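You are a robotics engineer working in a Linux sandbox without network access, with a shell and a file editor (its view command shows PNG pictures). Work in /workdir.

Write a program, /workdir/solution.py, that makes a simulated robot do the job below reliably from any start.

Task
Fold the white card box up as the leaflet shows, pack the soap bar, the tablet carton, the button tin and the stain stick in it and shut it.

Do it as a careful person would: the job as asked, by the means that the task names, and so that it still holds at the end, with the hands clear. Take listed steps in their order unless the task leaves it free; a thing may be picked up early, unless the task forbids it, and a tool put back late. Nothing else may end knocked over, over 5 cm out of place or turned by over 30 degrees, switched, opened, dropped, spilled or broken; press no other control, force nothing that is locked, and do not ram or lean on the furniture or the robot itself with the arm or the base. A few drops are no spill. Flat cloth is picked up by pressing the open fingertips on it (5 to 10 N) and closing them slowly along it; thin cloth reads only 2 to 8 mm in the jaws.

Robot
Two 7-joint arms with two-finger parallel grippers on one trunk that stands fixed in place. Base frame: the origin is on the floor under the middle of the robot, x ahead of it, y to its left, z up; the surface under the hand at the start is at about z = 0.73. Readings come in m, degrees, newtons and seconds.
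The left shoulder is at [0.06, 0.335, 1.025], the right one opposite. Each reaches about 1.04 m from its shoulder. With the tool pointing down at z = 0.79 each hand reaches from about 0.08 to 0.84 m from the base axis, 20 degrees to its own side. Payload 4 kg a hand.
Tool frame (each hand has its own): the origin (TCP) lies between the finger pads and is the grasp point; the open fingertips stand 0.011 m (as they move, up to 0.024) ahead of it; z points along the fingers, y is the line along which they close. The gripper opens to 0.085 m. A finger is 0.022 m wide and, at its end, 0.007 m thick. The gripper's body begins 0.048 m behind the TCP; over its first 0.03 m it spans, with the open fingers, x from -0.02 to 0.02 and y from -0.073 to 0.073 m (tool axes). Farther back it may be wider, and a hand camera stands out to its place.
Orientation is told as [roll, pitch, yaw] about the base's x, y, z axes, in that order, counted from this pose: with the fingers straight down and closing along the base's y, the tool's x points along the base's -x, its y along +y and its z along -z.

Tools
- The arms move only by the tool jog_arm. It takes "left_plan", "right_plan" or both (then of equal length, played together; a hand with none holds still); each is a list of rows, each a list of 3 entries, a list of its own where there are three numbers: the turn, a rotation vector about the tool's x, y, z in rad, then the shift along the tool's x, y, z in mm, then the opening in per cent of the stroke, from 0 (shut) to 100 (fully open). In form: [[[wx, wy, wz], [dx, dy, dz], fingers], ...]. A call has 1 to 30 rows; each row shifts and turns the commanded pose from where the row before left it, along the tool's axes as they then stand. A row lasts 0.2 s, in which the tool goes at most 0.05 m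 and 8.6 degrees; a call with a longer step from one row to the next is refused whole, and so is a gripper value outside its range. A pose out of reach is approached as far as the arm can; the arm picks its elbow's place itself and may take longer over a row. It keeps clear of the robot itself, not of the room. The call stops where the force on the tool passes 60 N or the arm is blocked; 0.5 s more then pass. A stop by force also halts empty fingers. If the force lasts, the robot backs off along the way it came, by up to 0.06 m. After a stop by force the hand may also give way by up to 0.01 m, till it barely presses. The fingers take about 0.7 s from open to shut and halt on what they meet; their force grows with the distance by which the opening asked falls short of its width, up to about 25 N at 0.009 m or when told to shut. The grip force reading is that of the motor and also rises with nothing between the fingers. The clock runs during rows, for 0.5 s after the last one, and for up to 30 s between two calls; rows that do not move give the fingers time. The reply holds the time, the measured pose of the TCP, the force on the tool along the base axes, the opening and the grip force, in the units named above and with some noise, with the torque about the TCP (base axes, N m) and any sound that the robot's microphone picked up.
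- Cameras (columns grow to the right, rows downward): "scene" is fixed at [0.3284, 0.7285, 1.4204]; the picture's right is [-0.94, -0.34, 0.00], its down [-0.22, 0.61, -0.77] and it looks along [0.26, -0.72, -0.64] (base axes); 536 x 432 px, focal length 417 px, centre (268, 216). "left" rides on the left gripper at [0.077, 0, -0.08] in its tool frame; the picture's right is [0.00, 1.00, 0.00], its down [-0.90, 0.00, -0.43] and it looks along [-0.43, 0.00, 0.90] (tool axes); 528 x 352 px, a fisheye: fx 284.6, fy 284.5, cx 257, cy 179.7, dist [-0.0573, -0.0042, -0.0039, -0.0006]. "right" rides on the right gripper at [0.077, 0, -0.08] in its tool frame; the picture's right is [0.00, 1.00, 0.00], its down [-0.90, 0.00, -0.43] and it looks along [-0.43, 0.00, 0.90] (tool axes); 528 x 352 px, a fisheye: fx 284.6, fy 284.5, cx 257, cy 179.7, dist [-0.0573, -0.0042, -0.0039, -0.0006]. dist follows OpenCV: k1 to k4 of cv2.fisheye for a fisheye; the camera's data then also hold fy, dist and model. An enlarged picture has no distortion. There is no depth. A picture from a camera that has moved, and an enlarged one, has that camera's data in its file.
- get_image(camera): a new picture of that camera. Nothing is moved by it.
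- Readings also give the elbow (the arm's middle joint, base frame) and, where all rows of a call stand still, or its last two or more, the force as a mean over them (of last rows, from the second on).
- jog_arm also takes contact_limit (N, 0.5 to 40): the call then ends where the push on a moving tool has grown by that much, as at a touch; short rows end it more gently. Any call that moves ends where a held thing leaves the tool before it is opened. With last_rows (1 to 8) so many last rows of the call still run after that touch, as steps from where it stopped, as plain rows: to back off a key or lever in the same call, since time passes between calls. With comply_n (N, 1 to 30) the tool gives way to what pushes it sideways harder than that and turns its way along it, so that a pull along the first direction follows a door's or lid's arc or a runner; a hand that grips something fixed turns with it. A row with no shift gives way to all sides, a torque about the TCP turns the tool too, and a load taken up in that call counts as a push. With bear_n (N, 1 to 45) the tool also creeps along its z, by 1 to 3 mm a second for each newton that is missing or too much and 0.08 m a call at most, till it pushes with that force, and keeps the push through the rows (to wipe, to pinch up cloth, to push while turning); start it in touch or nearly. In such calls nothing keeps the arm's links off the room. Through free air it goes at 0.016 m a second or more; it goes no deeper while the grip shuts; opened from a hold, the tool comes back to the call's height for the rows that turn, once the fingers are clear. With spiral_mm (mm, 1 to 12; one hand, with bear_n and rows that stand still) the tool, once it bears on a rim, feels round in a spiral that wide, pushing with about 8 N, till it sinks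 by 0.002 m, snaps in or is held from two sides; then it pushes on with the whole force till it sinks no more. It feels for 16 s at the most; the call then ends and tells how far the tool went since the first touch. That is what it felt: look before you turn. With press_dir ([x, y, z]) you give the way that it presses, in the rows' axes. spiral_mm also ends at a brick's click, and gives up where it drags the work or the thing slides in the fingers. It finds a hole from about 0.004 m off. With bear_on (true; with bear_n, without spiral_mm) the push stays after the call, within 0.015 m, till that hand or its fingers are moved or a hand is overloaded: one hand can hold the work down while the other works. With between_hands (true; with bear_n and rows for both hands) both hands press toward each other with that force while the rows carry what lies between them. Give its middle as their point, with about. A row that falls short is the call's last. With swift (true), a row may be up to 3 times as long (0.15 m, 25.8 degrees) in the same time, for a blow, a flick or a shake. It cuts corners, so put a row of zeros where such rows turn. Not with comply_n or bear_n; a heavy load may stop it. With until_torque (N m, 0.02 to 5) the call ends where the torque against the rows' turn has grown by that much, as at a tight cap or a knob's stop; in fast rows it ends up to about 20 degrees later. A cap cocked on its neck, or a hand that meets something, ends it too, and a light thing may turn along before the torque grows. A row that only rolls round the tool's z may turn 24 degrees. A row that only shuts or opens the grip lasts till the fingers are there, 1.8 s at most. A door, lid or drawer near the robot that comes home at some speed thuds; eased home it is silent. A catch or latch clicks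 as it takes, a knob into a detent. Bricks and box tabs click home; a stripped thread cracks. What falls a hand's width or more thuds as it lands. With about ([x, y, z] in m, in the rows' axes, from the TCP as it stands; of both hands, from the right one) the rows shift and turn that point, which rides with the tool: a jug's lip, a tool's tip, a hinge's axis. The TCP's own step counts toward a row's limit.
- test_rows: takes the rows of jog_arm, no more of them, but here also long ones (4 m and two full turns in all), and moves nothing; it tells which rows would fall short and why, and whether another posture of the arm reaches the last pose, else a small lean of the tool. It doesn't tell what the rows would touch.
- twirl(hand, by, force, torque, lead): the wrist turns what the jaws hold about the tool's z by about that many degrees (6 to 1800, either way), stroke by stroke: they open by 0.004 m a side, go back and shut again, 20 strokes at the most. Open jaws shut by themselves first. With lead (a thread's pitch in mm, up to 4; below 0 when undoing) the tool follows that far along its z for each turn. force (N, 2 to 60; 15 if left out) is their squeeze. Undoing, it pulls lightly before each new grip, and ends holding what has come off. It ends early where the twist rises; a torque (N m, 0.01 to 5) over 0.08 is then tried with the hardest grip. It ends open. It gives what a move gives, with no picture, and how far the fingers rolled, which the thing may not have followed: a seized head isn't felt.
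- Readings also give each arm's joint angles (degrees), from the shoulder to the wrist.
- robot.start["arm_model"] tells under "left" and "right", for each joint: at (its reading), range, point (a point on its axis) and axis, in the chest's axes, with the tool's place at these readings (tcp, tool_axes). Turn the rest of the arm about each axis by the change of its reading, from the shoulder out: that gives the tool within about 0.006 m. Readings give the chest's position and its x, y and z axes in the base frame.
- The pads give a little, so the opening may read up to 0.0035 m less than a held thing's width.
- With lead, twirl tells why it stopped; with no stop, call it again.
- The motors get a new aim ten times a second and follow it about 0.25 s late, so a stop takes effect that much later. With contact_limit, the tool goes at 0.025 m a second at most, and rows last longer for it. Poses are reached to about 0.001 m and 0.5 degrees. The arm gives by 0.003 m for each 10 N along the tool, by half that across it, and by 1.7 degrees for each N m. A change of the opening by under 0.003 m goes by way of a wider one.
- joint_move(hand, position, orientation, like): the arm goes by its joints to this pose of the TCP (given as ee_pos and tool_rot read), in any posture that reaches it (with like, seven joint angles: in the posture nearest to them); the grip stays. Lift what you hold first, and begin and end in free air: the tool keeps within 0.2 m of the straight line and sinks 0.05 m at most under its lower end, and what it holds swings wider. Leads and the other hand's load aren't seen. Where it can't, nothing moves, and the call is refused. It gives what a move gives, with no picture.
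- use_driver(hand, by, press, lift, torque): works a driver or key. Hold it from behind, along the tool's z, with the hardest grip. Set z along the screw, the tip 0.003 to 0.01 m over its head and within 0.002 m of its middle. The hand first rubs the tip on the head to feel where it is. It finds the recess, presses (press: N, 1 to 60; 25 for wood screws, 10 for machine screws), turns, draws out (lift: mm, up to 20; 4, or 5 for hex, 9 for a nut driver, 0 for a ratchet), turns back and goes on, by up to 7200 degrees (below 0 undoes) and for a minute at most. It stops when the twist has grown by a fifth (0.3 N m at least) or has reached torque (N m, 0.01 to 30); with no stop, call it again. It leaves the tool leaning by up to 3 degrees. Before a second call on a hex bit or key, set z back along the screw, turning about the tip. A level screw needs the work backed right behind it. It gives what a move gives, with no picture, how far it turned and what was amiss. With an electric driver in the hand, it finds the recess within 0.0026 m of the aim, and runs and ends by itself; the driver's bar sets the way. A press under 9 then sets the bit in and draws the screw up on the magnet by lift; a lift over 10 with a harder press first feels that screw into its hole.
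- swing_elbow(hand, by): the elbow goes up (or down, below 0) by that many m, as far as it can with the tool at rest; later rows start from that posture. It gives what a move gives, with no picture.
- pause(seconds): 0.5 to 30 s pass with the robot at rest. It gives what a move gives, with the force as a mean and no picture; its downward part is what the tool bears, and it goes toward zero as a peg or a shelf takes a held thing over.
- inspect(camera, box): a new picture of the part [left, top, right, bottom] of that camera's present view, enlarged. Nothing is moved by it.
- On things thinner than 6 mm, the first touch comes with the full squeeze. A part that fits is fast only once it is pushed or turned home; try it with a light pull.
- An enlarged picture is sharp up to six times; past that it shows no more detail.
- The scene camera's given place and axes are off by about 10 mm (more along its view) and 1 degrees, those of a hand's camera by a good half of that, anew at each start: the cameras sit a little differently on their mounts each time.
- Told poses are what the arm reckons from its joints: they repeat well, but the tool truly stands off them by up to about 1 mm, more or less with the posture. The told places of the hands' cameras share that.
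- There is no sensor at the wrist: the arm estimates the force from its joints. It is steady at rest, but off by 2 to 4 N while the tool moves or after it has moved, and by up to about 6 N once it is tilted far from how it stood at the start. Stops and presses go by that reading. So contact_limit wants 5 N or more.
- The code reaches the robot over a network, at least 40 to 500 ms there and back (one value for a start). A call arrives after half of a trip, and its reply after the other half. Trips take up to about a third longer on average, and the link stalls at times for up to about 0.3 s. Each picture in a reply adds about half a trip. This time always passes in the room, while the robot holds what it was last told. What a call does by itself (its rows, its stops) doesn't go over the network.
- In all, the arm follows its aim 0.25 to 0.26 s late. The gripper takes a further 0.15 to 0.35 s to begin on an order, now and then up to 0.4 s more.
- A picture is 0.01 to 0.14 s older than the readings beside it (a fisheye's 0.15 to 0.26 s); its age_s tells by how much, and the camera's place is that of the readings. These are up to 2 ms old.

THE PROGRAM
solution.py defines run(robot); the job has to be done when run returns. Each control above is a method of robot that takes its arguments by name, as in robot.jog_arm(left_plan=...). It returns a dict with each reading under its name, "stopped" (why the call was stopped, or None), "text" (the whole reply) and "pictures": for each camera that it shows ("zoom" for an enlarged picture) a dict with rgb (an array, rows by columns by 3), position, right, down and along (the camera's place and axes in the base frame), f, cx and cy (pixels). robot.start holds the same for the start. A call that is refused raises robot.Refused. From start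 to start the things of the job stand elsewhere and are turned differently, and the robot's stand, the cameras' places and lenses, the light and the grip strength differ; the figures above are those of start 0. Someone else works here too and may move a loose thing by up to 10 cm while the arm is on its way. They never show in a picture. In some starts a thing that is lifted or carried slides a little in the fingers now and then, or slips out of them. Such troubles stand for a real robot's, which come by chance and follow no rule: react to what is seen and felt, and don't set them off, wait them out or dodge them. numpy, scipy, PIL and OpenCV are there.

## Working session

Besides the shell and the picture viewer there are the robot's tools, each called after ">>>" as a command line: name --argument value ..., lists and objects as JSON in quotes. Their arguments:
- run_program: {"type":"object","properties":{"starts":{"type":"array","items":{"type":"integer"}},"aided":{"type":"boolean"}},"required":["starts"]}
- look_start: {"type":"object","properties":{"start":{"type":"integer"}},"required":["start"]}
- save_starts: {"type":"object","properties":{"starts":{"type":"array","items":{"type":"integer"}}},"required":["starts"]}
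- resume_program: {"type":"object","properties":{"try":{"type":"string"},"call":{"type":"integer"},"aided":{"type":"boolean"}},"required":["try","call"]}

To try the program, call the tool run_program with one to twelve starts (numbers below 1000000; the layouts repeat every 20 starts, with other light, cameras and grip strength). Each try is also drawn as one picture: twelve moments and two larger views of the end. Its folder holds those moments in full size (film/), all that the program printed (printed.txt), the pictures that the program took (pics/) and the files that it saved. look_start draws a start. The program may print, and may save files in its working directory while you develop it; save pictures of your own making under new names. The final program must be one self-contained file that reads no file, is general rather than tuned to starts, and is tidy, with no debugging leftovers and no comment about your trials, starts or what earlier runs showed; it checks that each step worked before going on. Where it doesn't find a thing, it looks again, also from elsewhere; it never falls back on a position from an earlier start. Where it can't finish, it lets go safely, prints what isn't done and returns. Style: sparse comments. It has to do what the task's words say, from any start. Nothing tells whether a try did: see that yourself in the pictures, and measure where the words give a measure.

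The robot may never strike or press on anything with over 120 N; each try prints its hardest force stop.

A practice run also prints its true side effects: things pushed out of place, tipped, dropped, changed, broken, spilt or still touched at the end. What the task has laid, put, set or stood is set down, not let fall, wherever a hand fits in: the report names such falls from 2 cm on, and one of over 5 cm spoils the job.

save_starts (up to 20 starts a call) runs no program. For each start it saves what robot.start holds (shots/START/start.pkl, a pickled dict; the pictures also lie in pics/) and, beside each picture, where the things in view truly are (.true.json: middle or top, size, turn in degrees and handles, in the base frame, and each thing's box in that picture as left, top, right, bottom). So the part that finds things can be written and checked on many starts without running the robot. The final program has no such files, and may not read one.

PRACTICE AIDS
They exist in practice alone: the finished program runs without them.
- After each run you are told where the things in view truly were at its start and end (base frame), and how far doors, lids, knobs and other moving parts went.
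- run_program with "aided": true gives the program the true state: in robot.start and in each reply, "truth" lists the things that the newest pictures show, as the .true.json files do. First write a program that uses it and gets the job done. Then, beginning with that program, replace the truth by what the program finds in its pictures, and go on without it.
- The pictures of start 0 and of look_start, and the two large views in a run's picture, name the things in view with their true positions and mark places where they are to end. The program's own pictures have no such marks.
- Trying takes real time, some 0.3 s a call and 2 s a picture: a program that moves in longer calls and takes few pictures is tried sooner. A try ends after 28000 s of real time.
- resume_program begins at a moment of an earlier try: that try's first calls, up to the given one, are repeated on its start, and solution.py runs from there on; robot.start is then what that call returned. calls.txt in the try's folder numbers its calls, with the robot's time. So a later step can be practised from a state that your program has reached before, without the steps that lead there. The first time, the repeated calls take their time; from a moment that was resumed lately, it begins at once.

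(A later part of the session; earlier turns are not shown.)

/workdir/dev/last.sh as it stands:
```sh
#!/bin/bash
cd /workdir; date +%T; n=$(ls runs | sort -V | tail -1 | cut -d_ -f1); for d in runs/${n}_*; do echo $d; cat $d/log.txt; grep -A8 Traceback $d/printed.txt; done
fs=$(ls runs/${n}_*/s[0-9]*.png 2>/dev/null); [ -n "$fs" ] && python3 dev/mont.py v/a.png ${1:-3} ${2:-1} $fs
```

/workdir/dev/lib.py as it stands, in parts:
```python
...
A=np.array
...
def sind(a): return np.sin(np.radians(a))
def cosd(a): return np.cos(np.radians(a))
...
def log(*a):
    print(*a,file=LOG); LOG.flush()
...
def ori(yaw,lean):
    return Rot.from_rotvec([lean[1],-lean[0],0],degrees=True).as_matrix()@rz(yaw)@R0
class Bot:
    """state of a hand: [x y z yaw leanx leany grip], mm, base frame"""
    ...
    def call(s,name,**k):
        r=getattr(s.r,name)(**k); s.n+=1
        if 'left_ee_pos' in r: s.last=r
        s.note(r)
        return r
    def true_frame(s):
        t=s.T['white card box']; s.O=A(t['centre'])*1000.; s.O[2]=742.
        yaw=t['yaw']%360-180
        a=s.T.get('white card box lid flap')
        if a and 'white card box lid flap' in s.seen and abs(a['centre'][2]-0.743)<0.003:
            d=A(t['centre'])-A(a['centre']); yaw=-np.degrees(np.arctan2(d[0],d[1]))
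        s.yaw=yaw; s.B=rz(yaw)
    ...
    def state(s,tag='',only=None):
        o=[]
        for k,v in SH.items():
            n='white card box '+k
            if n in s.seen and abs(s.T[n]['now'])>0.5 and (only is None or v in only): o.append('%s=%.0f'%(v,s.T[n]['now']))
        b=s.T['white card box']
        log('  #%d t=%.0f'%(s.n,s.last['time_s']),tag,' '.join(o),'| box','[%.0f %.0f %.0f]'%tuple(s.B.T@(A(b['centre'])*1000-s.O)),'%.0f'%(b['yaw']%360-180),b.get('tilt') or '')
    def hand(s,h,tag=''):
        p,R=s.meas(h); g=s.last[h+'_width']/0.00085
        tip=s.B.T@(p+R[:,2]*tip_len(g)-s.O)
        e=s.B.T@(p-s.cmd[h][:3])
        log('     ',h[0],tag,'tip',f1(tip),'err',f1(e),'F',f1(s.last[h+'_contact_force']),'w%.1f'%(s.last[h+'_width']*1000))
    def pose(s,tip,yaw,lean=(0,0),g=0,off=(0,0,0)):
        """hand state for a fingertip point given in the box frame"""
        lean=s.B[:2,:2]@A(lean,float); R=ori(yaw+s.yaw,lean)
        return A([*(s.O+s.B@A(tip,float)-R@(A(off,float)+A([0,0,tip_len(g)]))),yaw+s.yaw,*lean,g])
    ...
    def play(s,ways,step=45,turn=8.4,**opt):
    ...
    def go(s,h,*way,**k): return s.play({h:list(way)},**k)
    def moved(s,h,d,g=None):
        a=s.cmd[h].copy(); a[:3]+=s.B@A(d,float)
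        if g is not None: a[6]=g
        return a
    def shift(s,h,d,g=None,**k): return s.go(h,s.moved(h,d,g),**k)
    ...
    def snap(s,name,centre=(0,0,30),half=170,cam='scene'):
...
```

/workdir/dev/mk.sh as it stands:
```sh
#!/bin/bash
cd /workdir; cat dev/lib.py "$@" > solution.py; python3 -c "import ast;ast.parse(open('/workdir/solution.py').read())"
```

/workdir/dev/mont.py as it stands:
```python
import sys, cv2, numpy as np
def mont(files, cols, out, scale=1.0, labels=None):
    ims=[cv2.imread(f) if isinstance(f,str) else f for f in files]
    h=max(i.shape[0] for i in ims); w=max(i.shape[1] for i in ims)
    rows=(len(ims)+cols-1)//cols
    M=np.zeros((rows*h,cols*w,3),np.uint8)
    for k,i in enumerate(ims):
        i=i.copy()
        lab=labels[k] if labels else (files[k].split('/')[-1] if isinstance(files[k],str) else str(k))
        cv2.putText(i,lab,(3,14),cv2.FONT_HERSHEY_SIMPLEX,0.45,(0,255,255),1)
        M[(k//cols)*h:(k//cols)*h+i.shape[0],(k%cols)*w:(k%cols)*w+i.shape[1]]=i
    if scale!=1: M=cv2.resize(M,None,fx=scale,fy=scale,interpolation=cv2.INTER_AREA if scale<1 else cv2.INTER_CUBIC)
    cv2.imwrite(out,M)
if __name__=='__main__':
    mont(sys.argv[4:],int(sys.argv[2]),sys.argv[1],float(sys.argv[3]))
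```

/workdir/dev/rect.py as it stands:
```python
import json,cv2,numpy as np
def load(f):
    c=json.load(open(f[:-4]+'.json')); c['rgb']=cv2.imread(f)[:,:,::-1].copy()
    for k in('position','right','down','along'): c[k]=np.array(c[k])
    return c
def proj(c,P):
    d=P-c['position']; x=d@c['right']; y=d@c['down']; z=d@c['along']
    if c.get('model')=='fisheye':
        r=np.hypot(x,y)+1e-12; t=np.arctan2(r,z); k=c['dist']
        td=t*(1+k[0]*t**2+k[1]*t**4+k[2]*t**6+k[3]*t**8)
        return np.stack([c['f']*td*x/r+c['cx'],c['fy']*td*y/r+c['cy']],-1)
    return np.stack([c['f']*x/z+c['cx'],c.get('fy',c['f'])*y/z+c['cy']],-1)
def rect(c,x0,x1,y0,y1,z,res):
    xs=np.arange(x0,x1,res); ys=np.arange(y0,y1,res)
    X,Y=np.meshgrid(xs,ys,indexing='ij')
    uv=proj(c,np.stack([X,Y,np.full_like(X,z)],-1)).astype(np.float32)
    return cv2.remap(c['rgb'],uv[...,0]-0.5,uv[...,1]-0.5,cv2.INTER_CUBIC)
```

>>> run_program --starts '[8,9]' --aided true

```text
start 8: the program ran to its end; ended at 40 s after 26 calls; force stops 0; side effects: kit box is still touched; picture: runs/009_start8/film.png
truly, at the start (base frame, m): white card box middle [0.549, 0.092, 0.743], turned -180.0 degrees; soap bar middle [0.671, 0.344, 0.752], turned 125.0 degrees; white card box inside top [0.549, 0.09, 0.745], turned -180.0 degrees; tablet carton middle [0.483, 0.407, 0.752], turned 136.0 degrees; button tin middle [0.603, -0.387, 0.751], turned 148.0 degrees; stain stick middle [0.421, -0.303, 0.752], turned 146.0 degrees; white card box inner wall middle [0.549, 0.264, 0.743], turned to -0.0 degrees (shut 90.0, open 0.0); white card box wall top middle [0.549, 0.235, 0.743], turned to -0.0 degrees (shut 90.0, open 0.0); white card box front wall middle [0.549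, 0.205, 0.743], turned to -0.0 degrees (shut 90.0, open 0.0); white card box right front ear middle [0.426, 0.204, 0.743], turned to -0.0 degrees (shut 90.0, open 0.0); white card box right lid wing middle [0.436, -0.133, 0.743], turned to 0.0 degrees (shut 90.0, open 0.0); white card box lid middle [0.549, -0.129, 0.743], turned to 0.0 degrees (shut 90.0, open 0.0); white card box right back ear middle [0.426, -0.021, 0.743], turned to 0.0 degrees (shut 90.0, open 0.0); white card box left front ear middle [0.672, 0.205, 0.743], turned to -0.0 degrees (shut 90.0, open 0.0); white card box lid flap middle [0.549, -0.233, 0.743], turned to 0.0 degrees (shut 90.0, open 0.0); white card box back wall middle [0.549, -0.021, 0.743], turned to -0.0 degrees (shut 90.0, open 0.0)
truly, at the end (base frame, m): white card box middle [0.533, 0.094, 0.743], turned 179.0 degrees; soap bar middle [0.671, 0.344, 0.752], turned 125.0 degrees; white card box inside top [0.533, 0.092, 0.745], turned 179.0 degrees; tablet carton middle [0.483, 0.407, 0.752], turned 136.0 degrees; button tin middle [0.603, -0.387, 0.751], turned 148.0 degrees; stain stick middle [0.421, -0.303, 0.752], turned 146.0 degrees; laundry kit board middle [0.549, 0.02, 0.736], turned -90.0 degrees; white card box back wall middle [0.532, -0.019, 0.743], turned to 0.1 degrees (shut 90.0, open 0.0); white card box right side middle [0.41, 0.095, 0.746], turned to 6.0 degrees (shut 90.0, open 0.0); white card box right front ear middle [0.411, 0.208, 0.746], turned to 0.0 degrees (shut 90.0, open 0.0); white card box right back ear middle [0.409, -0.017, 0.746], turned to 0.2 degrees (shut 90.0, open 0.0); white card box left back ear middle [0.655, -0.02, 0.744], turned to 0.1 degrees (shut 90.0, open 0.0); white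 card box left side middle [0.656, 0.093, 0.744], turned to 0.1 degrees (shut 90.0, open 0.0); white card box lid middle [0.53, -0.127, 0.744], turned to -0.1 degrees (shut 90.0, open 0.0); white card box front wall middle [0.534, 0.207, 0.744], turned to 0.1 degrees (shut 90.0, open 0.0); white card box wall top middle [0.534, 0.237, 0.744], turned to -0.0 degrees (shut 90.0, open 0.0)
truly, parts that move: white card box inner wall turns from 90 (shut) to 0 (open) degrees: -0 at the start, -0 to -0 on the way, -0 at the end; white card box wall top turns from 90 (shut) to 0 (open) degrees: -0 at the start, -0 to -0 on the way, -0 at the end; white card box front wall turns from 90 (shut) to 0 (open) degrees: -0 at the start, -0 to 0.1 on the way, 0.1 at the end; white card box right front ear turns from 90 (shut) to 0 (open) degrees: -0 at the start, -0 to -0 on the way, 0 at the end; white card box right lid wing turns from 90 (shut) to 0 (open) degrees: 0 at the start, 0 to 0.1 on the way, 0.1 at the end; white card box lid turns from 90 (shut) to 0 (open) degrees: 0 at the start, -0.1 to 0 on the way, -0.1 at the end; white card box right back ear turns from 90 (shut) to 0 (open) degrees: 0 at the start, 0 to 0.2 on the way, 0.2 at the end; white card box left front ear turns from 90 (shut) to 0 (open) degrees: -0 at the start, -0 to -0 on the way, -0 at the end

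start 9: the program ran to its end; ended at 47 s after 27 calls; force stops 0; side effects: kit box is still touched; picture: runs/009_start9/film.png
truly, at the start (base frame, m): white card box middle [0.532, 0.109, 0.743], turned -180.0 degrees; soap bar middle [0.644, 0.363, 0.752], turned -27.0 degrees; white card box inside top [0.532, 0.107, 0.745], turned -180.0 degrees; tablet carton middle [0.429, 0.374, 0.752], turned -6.0 degrees; button tin middle [0.38, -0.304, 0.751], turned 72.0 degrees; stain stick middle [0.514, -0.411, 0.749], turned 21.0 degrees; white card box lid flap middle [0.534, -0.216, 0.743], turned to 0.0 degrees (shut 90.0, open 0.0); white card box lid middle [0.533, -0.113, 0.743], turned to 0.0 degrees (shut 90.0, open 0.0); white card box wall top middle [0.531, 0.252, 0.743], turned to 0.0 degrees (shut 90.0, open 0.0); white card box front wall middle [0.532, 0.222, 0.743], turned to -0.0 degrees (shut 90.0, open 0.0); white card box inner wall middle [0.531, 0.281, 0.743], turned to 0.0 degrees (shut 90.0, open 0.0); white card box right lid wing middle [0.421, -0.117, 0.743], turned to 0.0 degrees (shut 90.0, open 0.0); white card box right front ear middle [0.409, 0.22, 0.743], turned to -0.0 degrees (shut 90.0, open 0.0); white card box left lid wing middle [0.646, -0.116, 0.743], turned to 0.0 degrees (shut 90.0, open 0.0); white card box back wall middle [0.533, -0.005, 0.743], turned to -0.0 degrees (shut 90.0, open 0.0); white card box right side middle [0.409, 0.108, 0.743], turned to 0.0 degrees (shut 90.0, open 0.0)
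truly, at the end (base frame, m): white card box middle [0.517, 0.111, 0.743], turned 180.0 degrees; soap bar middle [0.644, 0.364, 0.752], turned -27.0 degrees; white card box inside top [0.517, 0.109, 0.745], turned 180.0 degrees; tablet carton middle [0.429, 0.374, 0.752], turned -6.0 degrees; button tin middle [0.38, -0.304, 0.751], turned 72.0 degrees; stain stick middle [0.514, -0.411, 0.749], turned 20.0 degrees; laundry kit board middle [0.533, 0.037, 0.736], turned -90.0 degrees; white card box back wall middle [0.516, -0.003, 0.743], turned to 0.1 degrees (shut 90.0, open 0.0); white card box right side middle [0.394, 0.112, 0.746], turned to 5.9 degrees (shut 90.0, open 0.0); white card box right front ear middle [0.395, 0.224, 0.746], turned to 0.0 degrees (shut 90.0, open 0.0); white card box front wall middle [0.518, 0.224, 0.744], turned to 0.1 degrees (shut 90.0, open 0.0); white card box right back ear middle [0.393, -0.001, 0.746], turned to 0.1 degrees (shut 90.0, open 0.0); white card box left back ear middle [0.639, -0.003, 0.744], turned to 0.1 degrees (shut 90.0, open 0.0); white card box wall top middle [0.518, 0.254, 0.744], turned to -0.0 degrees (shut 90.0, open 0.0); white card box left side middle [0.64, 0.11, 0.744], turned to 0.1 degrees (shut 90.0, open 0.0); white card box lid middle [0.515, -0.111, 0.744], turned to -0.1 degrees (shut 90.0, open 0.0)
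truly, parts that move: white card box lid flap turns from 90 (shut) to 0 (open) degrees: 0 at the start, 0 to 0 on the way, 0 at the end; white card box lid turns from 90 (shut) to 0 (open) degrees: 0 at the start, -0.1 to 0 on the way, -0.1 at the end; white card box wall top turns from 90 (shut) to 0 (open) degrees: 0 at the start, 0 to 0 on the way, -0 at the end; white card box front wall turns from 90 (shut) to 0 (open) degrees: -0 at the start, -0 to 0.1 on the way, 0.1 at the end; white card box inner wall turns from 90 (shut) to 0 (open) degrees: 0 at the start, 0 to 0 on the way, -0 at the end; white card box right lid wing turns from 90 (shut) to 0 (open) degrees: 0 at the start, 0 to 0 on the way, 0 at the end; white card box right front ear turns from 90 (shut) to 0 (open) degrees: -0 at the start, -0 to -0 on the way, 0 at the end; white card box left lid wing turns from 90 (shut) to 0 (open) degrees: 0 at the start, 0 to 0 on the way, 0 at the end
```

```bash
cd /workdir; dev/last.sh
```

```text
12:31:38
runs/009_start8
  #0 t=0 start  | box [0 0 1] 0 
      r  tip [-0.5 -60.5 3.5] err [-0.6 -0.6 9.5] F [-6.4 -3.9 18.4] w0.0
      r  tip [-24.9 -60.3 3.4] err [3.8 -0.4 13.4] F [-2.6 -3.3 23.4] w0.0
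  #4 t=9   | box [-18 1 1] 0 
      l  tip [-168.9 35.3 -9.3] err [-1.1 0.4 2.0] F [0.7 0.9 3.5] w0.0
      l  tip [-158.8 35.0 -9.7] err [-2.4 0.2 1.6] F [-4.6 0.2 7.0] w0.0
  #6 t=12   | box [0 0 1] 0 
      l  tip [-158.0 35.2 -5.0] err [-2.9 0.3 -1.2] F [-3.0 -0.6 -2.6] w0.0
  #7 t=12  sN=5 | box [0 0 1] 0 
      l  tip [-157.0 35.7 1.4] err [-3.3 0.8 -2.2] F [-3.2 -0.6 -4.3] w0.0
  #8 t=14  sN=11 | box [1 0 1] 0 
      l  tip [-154.9 36.5 8.9] err [-3.8 1.5 -2.7] F [-3.5 0.3 -3.2] w0.0
  #9 t=14  sN=18 | box [1 0 1] -1 
      l  tip [-151.6 36.8 17.6] err [-5.0 1.8 -2.3] F [-3.8 0.5 -5.0] w0.0
  #10 t=15  sN=28 | box [2 1 1] -1 
  #11 t=16 released sN=8 | box [2 1 1] -1 
      l  tip [-135.5 34.6 26.3] err [-0.4 -0.2 1.2] F [0.8 -0.4 -2.7] w0.0
  #12 t=17 at 45 sN=8 | box [2 1 1] -1 
      l  tip [-153.6 34.2 1.6] err [1.4 -0.6 3.8] F [3.5 -0.2 7.6] w0.0
  #13 t=18 released  | box [2 1 1] -1 
      l  tip [-122.1 35.7 35.2] err [-0.4 0.9 0.8] F [0.4 -1.2 -0.5] w0.0
  #14 t=20 at 70 sN=6 | box [2 1 1] -1 
      l  tip [-155.2 35.1 6.6] err [-0.5 0.3 0.5] F [1.9 -1.2 -0.1] w0.0
  #15 t=21 released sN=5 | box [2 1 1] -1 
      l  tip [-108.8 34.7 37.8] err [-0.0 -0.2 0.6] F [1.4 -0.2 -0.1] w0.0
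  #16 t=22 at 90 sN=6 | box [2 1 1] -1 
      l  tip [-150.3 35.2 22.2] err [-0.8 0.4 0.2] F [1.1 -0.5 -1.2] w0.0
  #17 t=23 released sN=6 | box [2 1 1] -1 
      l  tip [-96.4 35.1 35.5] err [-0.7 0.2 0.1] F [-0.5 -1.2 0.9] w0.0
  #18 t=24 at 110 sN=6 | box [2 1 1] -1 
      l  tip [-140.1 35.5 35.8] err [-0.9 0.7 0.7] F [0.9 -0.5 -0.5] w0.0
  #19 t=26 released sN=6 | box [2 1 1] -1 
      l  tip [-84.3 34.4 29.5] err [-0.3 -0.5 0.2] F [0.4 -1.1 0.6] w0.0
  #20 t=27 at 130 sN=6 | box [2 1 1] -1 
  #21 t=27 up sN=6 | box [2 1 1] -1 
      l  tip [-126.0 34.7 44.5] err [-1.0 -0.1 0.6] F [0.5 -0.4 -0.2] w0.0
  #22 t=28 released sN=6 | box [2 1 1] -1 
      l  tip [-75.3 34.4 19.3] err [-0.2 -0.5 -0.2] F [0.4 -0.1 -0.4] w0.0
  #23 t=29 at 150 sN=6 | box [2 1 1] -1 
      l  tip [-108.9 33.9 47.3] err [-0.2 -0.9 0.0] F [0.8 -1.1 -2.1] w0.0
  #24 t=30 released sN=6 | box [2 1 1] -1 
  #25 t=33  sN=6 | box [2 1 1] -1 
  #26 t=40  sN=6 | box [2 1 1] -1 
      r  tip [-5.9 -59.6 3.6] err [4.8 1.2 13.6] F [-2.0 -1.0 21.3] w0.0
runs/009_start9
  #0 t=0 start  | box [0 0 1] 0 
      r  tip [0.2 -59.8 3.0] err [0.1 0.1 9.0] F [-6.1 -2.8 15.3] w0.0
      r  tip [-24.8 -59.9 3.0] err [3.9 -0.0 13.0] F [-2.0 -4.9 19.5] w0.0
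  #5 t=12   | box [-17 0 1] 0 
      l  tip [-115.8 35.3 -0.0] err [-0.3 -0.0 0.1] F [-0.8 0.2 0.1] w85.2
      l  tip [-105.7 35.5 0.3] err [-1.7 0.2 0.4] F [-3.4 0.5 0.2] w85.2
  #7 t=15   | box [0 0 1] 0 
      l  tip [-105.8 35.7 5.7] err [-3.1 0.4 -1.8] F [-6.0 1.0 -2.6] w85.2
  #8 t=16  sN=3 | box [0 1 1] 0 
      l  tip [-105.0 36.1 12.8] err [-3.7 0.8 -2.1] F [-5.6 1.9 -2.1] w85.2
  #9 t=17  sN=10 | box [1 1 1] 0 
      l  tip [-102.8 36.7 19.8] err [-4.2 1.4 -3.0] F [-6.4 1.7 -2.6] w85.2
  #10 t=18  sN=17 | box [1 1 1] 0 
      l  tip [-99.2 37.1 28.8] err [-5.0 1.7 -2.5] F [-7.3 3.8 -2.0] w85.6
  #11 t=20  sN=27 | box [2 1 1] 0 
  #12 t=20 released sN=8 | box [2 1 1] 0 
      l  tip [-82.6 35.6 36.7] err [0.3 0.3 0.4] F [0.1 2.1 -0.2] w85.2
  #13 t=22 at 45 sN=8 | box [2 1 1] 0 
      l  tip [-103.6 35.6 10.5] err [-0.5 0.3 1.3] F [-1.3 0.6 3.7] w86.0
  #14 t=23 released  | box [2 1 1] 0 
      l  tip [-69.0 35.1 45.7] err [0.4 -0.2 0.1] F [-1.4 -0.3 -0.5] w85.2
  #15 t=24 at 70 sN=6 | box [2 1 1] 0 
      l  tip [-102.5 36.2 17.5] err [0.0 0.9 0.2] F [-0.3 -0.3 1.8] w85.2
  #16 t=26 released sN=4 | box [2 1 1] 0 
      l  tip [-56.3 35.3 48.8] err [0.2 -0.0 0.4] F [-0.5 0.2 -0.3] w85.2
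  #17 t=27 at 90 sN=6 | box [2 1 1] 0 
      l  tip [-97.6 36.3 33.8] err [-0.4 1.0 0.7] F [-0.7 -0.2 0.1] w85.2
  #18 t=29 released sN=6 | box [2 1 1] 0 
      l  tip [-43.5 35.8 46.8] err [-0.1 0.5 0.1] F [-1.1 -0.3 -1.2] w85.2
  #19 t=30 at 110 sN=6 | box [2 1 1] 0 
      l  tip [-87.5 35.2 46.4] err [-0.6 -0.1 0.1] F [0.4 1.7 0.0] w85.2
  #20 t=31 released sN=6 | box [2 1 1] 0 
      l  tip [-31.6 35.7 40.2] err [0.1 0.4 -0.3] F [0.0 0.2 0.3] w85.2
  #21 t=33 at 130 sN=6 | box [2 1 1] 0 
  #22 t=33 up sN=6 | box [2 1 1] 0 
      l  tip [-73.2 35.1 54.9] err [-0.5 -0.2 -0.1] F [0.1 0.8 1.5] w85.2
  #23 t=34 released sN=6 | box [2 1 1] 0 
      l  tip [-23.2 34.7 30.4] err [-0.4 -0.6 -0.3] F [-0.6 1.2 -0.3] w85.2
  #24 t=36 at 150 sN=6 | box [2 1 1] 0 
      l  tip [-56.8 35.1 58.4] err [-0.4 -0.2 -0.0] F [-1.6 0.6 1.1] w85.2
  #25 t=37 released sN=6 | box [2 2 1] 0 
  #26 t=40  sN=6 | box [2 2 1] 0 
  #27 t=46  sN=6 | box [2 2 1] 0 
      r  tip [-6.5 -58.3 2.9] err [4.8 1.7 12.9] F [-0.7 -2.3 18.6] w0.0
```

```bash
cd /workdir; cat > dev/e3.py <<'E'
def run(robot):
    b=Bot(robot); b.true_frame(); b.state('start')
    key=round(b.O[1])
    pt=lambda a,r: (-96.5-r*cosd(a)-1.5*sind(a),1.5+r*sind(a)-1.5*cosd(a))
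    if key==92:
        H=lambda z: b.pose([0,-60,z],-180,(0,20),0)
        P=lambda x,z,t=12: b.pose([x,35,z],180,(t,-5),0,(11,0,0))
        b.play({'right':[H(100),H(3),H(-6)],'left':[P(-195,60)]})
        b.go('right',b.moved('right',[-38,0,0]),b.moved('right',[-34,0,-4]),step=8); b.hand('right'); b.state()
        b.true_frame()
        b.go('left',P(-157,10),P(-157,-9))
        b.go('left',*[P(pt(a,54)[0]+dx,pt(a,54)[1]-9) for a,dx in((0,4),(10,6),(20,6),(35,6))],step=6); b.state()
        for th in(60,90,105,120,135,150):
            b.go('left',P(*pt(th,38)),step=15); b.hand('left'); b.state('at %d'%th)
            if th==135: b.snap('up',half=200)
            b.go('left',P(*pt(th-50,38)),step=25); b.hand('left'); b.state('released')
            if th==120:
                b.call('pause',seconds=2); b.state()
                b.call('pause',seconds=6); b.state()
    else:
        H=lambda z: b.pose([0,60,z],-180,(0,20),0)
        P=lambda y,z,t=3: b.pose([0,y,z],180,(0,-t),100,(0,-42.5,0))
        log(ori(180,(0,0))@A([0,-42.5,0]))
        b.play({'right':[H(100),H(3),H(-12)],'left':[P(205,60)]})
        b.go('left',P(205,0));b.hand('left')
        b.go('left',P(191,0.5),step=5); b.hand('left'); b.state()
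        for z in(5,10,16,22,30,38,46):
            b.go('left',P(191-z*z/170,z+1,3-z*0.4),step=4); b.hand('left'); b.state()
        b.shift('left',[0,30,0]); b.state('released')
E
dev/mk.sh dev/e3.py
```

```text
(no output)
```

>>> run_program --starts '[8,9]' --aided true

```text
start 8: the program ran to its end; ended at 34 s after 19 calls; force stops 0; side effects: kit box is still touched; kit box right side is still touched; picture: runs/010_start8/film.png
truly, at the start (base frame, m): white card box middle [0.549, 0.092, 0.743], turned -180.0 degrees; soap bar middle [0.671, 0.344, 0.752], turned 125.0 degrees; white card box inside top [0.549, 0.09, 0.745], turned -180.0 degrees; tablet carton middle [0.483, 0.407, 0.752], turned 136.0 degrees; button tin middle [0.603, -0.387, 0.751], turned 148.0 degrees; stain stick middle [0.421, -0.303, 0.752], turned 146.0 degrees; white card box inner wall middle [0.549, 0.264, 0.743], turned to -0.0 degrees (shut 90.0, open 0.0); white card box wall top middle [0.549, 0.235, 0.743], turned to -0.0 degrees (shut 90.0, open 0.0); white card box front wall middle [0.549, 0.205, 0.743], turned to -0.0 degrees (shut 90.0, open 0.0); white card box right front ear middle [0.426, 0.204, 0.743], turned to -0.0 degrees (shut 90.0, open 0.0); white card box right lid wing middle [0.436, -0.133, 0.743], turned to 0.0 degrees (shut 90.0, open 0.0); white card box lid middle [0.549, -0.129, 0.743], turned to 0.0 degrees (shut 90.0, open 0.0); white card box right back ear middle [0.426, -0.021, 0.743], turned to 0.0 degrees (shut 90.0, open 0.0); white card box left front ear middle [0.672, 0.205, 0.743], turned to -0.0 degrees (shut 90.0, open 0.0); white card box lid flap middle [0.549, -0.233, 0.743], turned to 0.0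 degrees (shut 90.0, open 0.0); white card box back wall middle [0.549, -0.021, 0.743], turned to -0.0 degrees (shut 90.0, open 0.0)
truly, at the end (base frame, m): white card box middle [0.533, 0.093, 0.743], turned 178.0 degrees; soap bar middle [0.671, 0.344, 0.752], turned 125.0 degrees; white card box inside top [0.533, 0.092, 0.745], turned 178.0 degrees; tablet carton middle [0.483, 0.407, 0.752], turned 136.0 degrees; button tin middle [0.603, -0.387, 0.751], turned 148.0 degrees; stain stick middle [0.421, -0.303, 0.752], turned 146.0 degrees; laundry kit board middle [0.549, 0.02, 0.736], turned -90.0 degrees; white card box right side middle [0.439, 0.097, 0.77], turned to 94.9 degrees (shut 90.0, open 0.0); white card box back wall middle [0.529, -0.02, 0.743], turned to 0.1 degrees (shut 90.0, open 0.0); white card box right front ear middle [0.443, 0.209, 0.77], turned to -0.4 degrees (shut 90.0, open 0.0); white card box right back ear middle [0.435, -0.016, 0.77], turned to -0.4 degrees (shut 90.0, open 0.0); white card box left back ear middle [0.652, -0.024, 0.744], turned to 0.1 degrees (shut 90.0, open 0.0); white card box front wall middle [0.538, 0.207, 0.744], turned to 0.0 degrees (shut 90.0, open 0.0); white card box left side middle [0.656, 0.089, 0.744], turned to 0.1 degrees (shut 90.0, open 0.0); white card box lid middle [0.525, -0.128, 0.744], turned to -0.1 degrees (shut 90.0, open 0.0); white card box wall top middle [0.539, 0.236, 0.744], turned to -0.0 degrees (shut 90.0, open 0.0)
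truly, parts that move: white card box inner wall turns from 90 (shut) to 0 (open) degrees: -0 at the start, -0 to -0 on the way, -0 at the end; white card box wall top turns from 90 (shut) to 0 (open) degrees: -0 at the start, -0 to -0 on the way, -0 at the end; white card box front wall turns from 90 (shut) to 0 (open) degrees: -0 at the start, -0 to 0.2 on the way, 0 at the end; white card box right front ear turns from 90 (shut) to 0 (open) degrees: -0 at the start, -6.6 to -0 on the way, -0.4 at the end; white card box right lid wing turns from 90 (shut) to 0 (open) degrees: 0 at the start, 0 to 0 on the way, 0 at the end; white card box lid turns from 90 (shut) to 0 (open) degrees: 0 at the start, -0.1 to 0 on the way, -0.1 at the end; white card box right back ear turns from 90 (shut) to 0 (open) degrees: 0 at the start, -6.6 to 0.1 on the way, -0.4 at the end; white card box left front ear turns from 90 (shut) to 0 (open) degrees: -0 at the start, -0 to -0 on the way, -0 at the end

start 9: the program ran to its end; ended at 18 s after 11 calls; force stops 0; side effects: kit box is still touched; picture: runs/010_start9/film.png
truly, at the start (base frame, m): white card box middle [0.532, 0.109, 0.743], turned -180.0 degrees; soap bar middle [0.644, 0.363, 0.752], turned -27.0 degrees; white card box inside top [0.532, 0.107, 0.745], turned -180.0 degrees; tablet carton middle [0.429, 0.374, 0.752], turned -6.0 degrees; button tin middle [0.38, -0.304, 0.751], turned 72.0 degrees; stain stick middle [0.514, -0.411, 0.749], turned 21.0 degrees; white card box lid flap middle [0.534, -0.216, 0.743], turned to 0.0 degrees (shut 90.0, open 0.0); white card box lid middle [0.533, -0.113, 0.743], turned to 0.0 degrees (shut 90.0, open 0.0); white card box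 wall top middle [0.531, 0.252, 0.743], turned to 0.0 degrees (shut 90.0, open 0.0); white card box front wall middle [0.532, 0.222, 0.743], turned to -0.0 degrees (shut 90.0, open 0.0); white card box inner wall middle [0.531, 0.281, 0.743], turned to 0.0 degrees (shut 90.0, open 0.0); white card box right lid wing middle [0.421, -0.117, 0.743], turned to 0.0 degrees (shut 90.0, open 0.0); white card box right front ear middle [0.409, 0.22, 0.743], turned to -0.0 degrees (shut 90.0, open 0.0); white card box left lid wing middle [0.646, -0.116, 0.743], turned to 0.0 degrees (shut 90.0, open 0.0); white card box back wall middle [0.533, -0.005, 0.743], turned to -0.0 degrees (shut 90.0, open 0.0); white card box right side middle [0.409, 0.108, 0.743], turned to 0.0 degrees (shut 90.0, open 0.0)
truly, at the end (base frame, m): white card box middle [0.538, 0.107, 0.743], turned 180.0 degrees; soap bar middle [0.644, 0.363, 0.752], turned -27.0 degrees; white card box inside top [0.538, 0.105, 0.745], turned 180.0 degrees; tablet carton middle [0.429, 0.374, 0.752], turned -6.0 degrees; button tin middle [0.38, -0.304, 0.751], turned 72.0 degrees; stain stick middle [0.514, -0.411, 0.749], turned 21.0 degrees; white card box inner wall middle [0.538, 0.28, 0.745], turned to 1.1 degrees (shut 90.0, open 0.0); white card box wall top middle [0.538, 0.25, 0.744], turned to 1.1 degrees (shut 90.0, open 0.0); white card box front wall middle [0.538, 0.22, 0.744], turned to 0.3 degrees (shut 90.0, open 0.0); laundry kit board middle [0.533, 0.037, 0.736], turned -90.0 degrees; white card box left side middle [0.661, 0.107, 0.744], turned to 0.1 degrees (shut 90.0, open 0.0); white card box right front ear middle [0.415, 0.22, 0.744], turned to 0.0 degrees (shut 90.0, open 0.0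); white card box right side middle [0.415, 0.107, 0.744], turned to 0.1 degrees (shut 90.0, open 0.0); white card box left front ear middle [0.661, 0.22, 0.744], turned to 0.0 degrees (shut 90.0, open 0.0); white card box back wall middle [0.538, -0.006, 0.743], turned to 0.0 degrees (shut 90.0, open 0.0); white card box left back ear middle [0.661, -0.005, 0.744], turned to 0.1 degrees (shut 90.0, open 0.0)
truly, parts that move: white card box lid flap turns from 90 (shut) to 0 (open) degrees: 0 at the start, 0 to 0 on the way, 0 at the end; white card box lid turns from 90 (shut) to 0 (open) degrees: 0 at the start, 0 to 0 on the way, 0 at the end; white card box wall top turns from 90 (shut) to 0 (open) degrees: 0 at the start, 0 to 1.3 on the way, 1.1 at the end; white card box front wall turns from 90 (shut) to 0 (open) degrees: -0 at the start, -0 to 2.3 on the way, 0.3 at the end; white card box inner wall turns from 90 (shut) to 0 (open) degrees: 0 at the start, 0 to 1.1 on the way, 1.1 at the end; white card box right lid wing turns from 90 (shut) to 0 (open) degrees: 0 at the start, 0 to 0 on the way, 0 at the end; white card box right front ear turns from 90 (shut) to 0 (open) degrees: -0 at the start, -0 to -0 on the way, 0 at the end; white card box left lid wing turns from 90 (shut) to 0 (open) degrees: 0 at the start, 0 to 0 on the way, 0 at the end
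```

```bash
cd /workdir; dev/last.sh
```

```text
12:35:07
runs/010_start8
  #0 t=0 start  | box [0 0 1] 0 
      r  tip [-27.0 -60.5 3.4] err [6.5 -0.7 13.4] F [0.4 -0.5 19.4] w0.0
  #2 t=8   | box [-18 1 1] 0 
  #4 t=12  sN=30 | box [1 0 1] -1 
      l  tip [-130.7 36.0 31.5] err [-3.0 1.0 0.2] F [-4.9 1.7 0.9] w0.0
  #5 t=13 at 60 sN=58 | box [3 0 1] -2 
      l  tip [-144.5 34.9 4.8] err [0.4 0.0 0.5] F [2.1 -0.1 0.5] w0.0
  #6 t=14 released sN=33 | box [2 0 1] -2 
      l  tip [-111.5 35.7 34.5] err [-2.6 0.7 -2.7] F [-3.7 0.7 -4.1] w0.0
  #7 t=15 at 90 sN=80 | box [3 0 1] -2 
      l  tip [-137.2 34.9 22.3] err [0.1 0.0 -0.2] F [-0.5 -0.8 -1.9] w0.0
  #8 t=16 released sN=48 | box [2 0 1] -2 
      l  tip [-102.6 34.9 34.7] err [-3.6 -0.1 -1.6] F [-3.7 -0.7 -2.7] w0.0
  #9 t=17 at 105 sN=94 | box [3 0 1] -2 
      l  tip [-130.5 34.8 29.8] err [-0.3 -0.1 0.2] F [1.0 0.2 -0.4] w0.0
  #10 t=18 released sN=57 | box [3 0 1] -2 
      l  tip [-92.8 34.6 31.1] err [-3.1 -0.4 -1.7] F [-5.6 -0.5 -1.8] w0.0
  #11 t=19 at 120 sN=111 | box [3 0 1] -2 
      l  tip [-121.3 34.9 34.8] err [0.3 0.0 0.4] F [1.4 0.2 -0.4] w0.0
  #12 t=20 released sN=69 | box [3 0 1] -2 
  #13 t=23  sN=68 | box [3 0 1] -2 
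  #14 t=29  sN=69 | box [2 0 1] -2 
      l  tip [-83.8 34.6 27.4] err [-2.2 -0.3 0.3] F [-5.5 -1.1 0.0] w0.0
  #15 t=30 at 135 sN=128 | box [2 0 1] -2 
  #16 t=30 up sN=128 | box [2 0 1] -2 
      l  tip [-112.4 34.5 36.8] err [-0.3 -0.4 -0.1] F [0.4 0.1 -1.4] w0.0
  #17 t=32 released sN=80 | box [2 0 1] -2 
      l  tip [-79.9 33.0 21.6] err [-4.7 -1.9 2.1] F [-10.9 -1.5 6.7] w0.0
  #18 t=33 at 150 sN=139 efN=-7 ebN=-7 | box [2 0 1] -2 
      l  tip [-102.0 34.6 36.8] err [0.1 -0.3 -0.1] F [0.4 -1.0 -1.3] w0.0
  #19 t=34 released sN=95 | box [2 0 1] -2 
runs/010_start9
  #0 t=0 start  | box [0 0 1] 0 
[5.2047489e-15 4.2500000e+01 0.0000000e+00]
      l  tip [-0.2 162.4 3.3] err [-0.2 -0.2 1.0] F [-2.5 -0.1 2.6] w85.2
      l  tip [0.3 155.9 3.2] err [0.3 7.2 0.2] F [-1.8 11.4 3.6] w85.6
  #3 t=9   | box [2 1 1] 0 
      l  tip [0.2 156.0 5.8] err [0.2 7.6 -1.2] F [-0.6 11.2 0.2] w85.6
  #4 t=10  fw=1 wt=1 iw=1 | box [2 1 1] 0 
      l  tip [-0.0 155.6 7.7] err [-0.0 7.8 -2.6] F [1.7 11.6 -3.7] w85.2
  #5 t=11  fw=2 wt=1 iw=1 | box [2 1 1] 0 
      l  tip [-0.7 156.9 10.8] err [-0.6 10.0 -3.5] F [1.3 13.7 -3.9] w84.8
  #6 t=12  fw=1 wt=1 iw=1 | box [2 1 1] 0 
      l  tip [0.3 158.1 13.8] err [0.4 12.4 -4.6] F [2.0 17.4 -5.2] w84.4
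  #7 t=13  wt=1 iw=1 | box [3 -0 1] 0 
      l  tip [0.2 160.0 18.8] err [0.4 16.3 -5.1] F [4.1 22.1 -6.6] w84.0
  #8 t=14  wt=1 iw=1 | box [4 -2 1] 0 
      l  tip [0.3 160.1 23.6] err [0.5 19.2 -5.8] F [4.7 26.0 -9.0] w83.6
  #9 t=16  wt=1 iw=1 | box [5 -5 1] 0 
      l  tip [0.5 160.4 29.1] err [0.7 22.9 -5.8] F [3.9 30.9 -6.1] w83.2
  #10 t=17  wt=1 iw=1 | box [6 -7 1] 0 
  #11 t=18 released wt=1 iw=1 | box [6 -2 1] 0 
```

```bash
cd /workdir; for g in egl osmesa glfw; do MUJOCO_GL=$g timeout 20 python3 -c "
import mujoco
m=mujoco.MjModel.from_xml_string('<mujoco><worldbody><geom size=\"1\"/></worldbody></mujoco>');r=mujoco.Renderer(m,100,100);d=mujoco.MjData(m);r.update_scene(d);print('$g',r.render().shape)" 2>&1 | tail -1; done; which gcc g++ cc; python3 - <<'E'
import sys; sys.path.insert(0,'dev')
from rect import *
out=[]
for n in ('003','008'):
    c=load(f'runs/005_start0/pics/{n}_zoom.png')
    xs=np.arange(0.40,0.64,0.0004); zs=np.arange(1.10,0.86,-0.0004)
    X,Z=np.meshgrid(xs,zs)
    uv=proj(c,np.stack([X,np.full_like(X,-0.15),Z],-1)).astype(np.float32)
    im=cv2.remap(c['rgb'],uv[...,0],uv[...,1],cv2.INTER_CUBIC)[:,:,::-1]
    im=(255*(im/255.)**0.5).astype(np.uint8).copy()
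    for k in range(-100,101,20):
        u=int((0.52+k/1000-0.40)/0.0004); cv2.line(im,(u,0),(u,600),(0,0,255) if k==0 else (0,160,160),1); cv2.putText(im,str(-k),(u+2,595),0,0.4,(0,0,255))
    for k in range(-20,200,20):
        v=int((1.10-0.9-k/1000)/0.0004); cv2.line(im,(0,v),(600,v),(0,0,255) if k==0 else (0,160,160),1); cv2.putText(im,str(-k),(2,v-2),0,0.4,(0,0,255))
    out.append(im)
cv2.imwrite('v/a.png',np.hstack(out))
E
```

```text
AttributeError: 'NoneType' object has no attribute 'eglQueryString'
AttributeError: 'NoneType' object has no attribute 'glGetError'
mujoco.FatalError: an OpenGL platform library has not been loaded into this process, this most likely means that a valid OpenGL context has not been created before mjr_makeContext was calledwhich: no gcc in (/usr/local/sbin:/usr/local/bin:/usr/sbin:/usr/bin:/sbin:/bin)
which: no g++ in (/usr/local/sbin:/usr/local/bin:/usr/sbin:/usr/bin:/sbin:/bin)
which: no cc in (/usr/local/sbin:/usr/local/bin:/usr/sbin:/usr/bin:/sbin:/bin)
```

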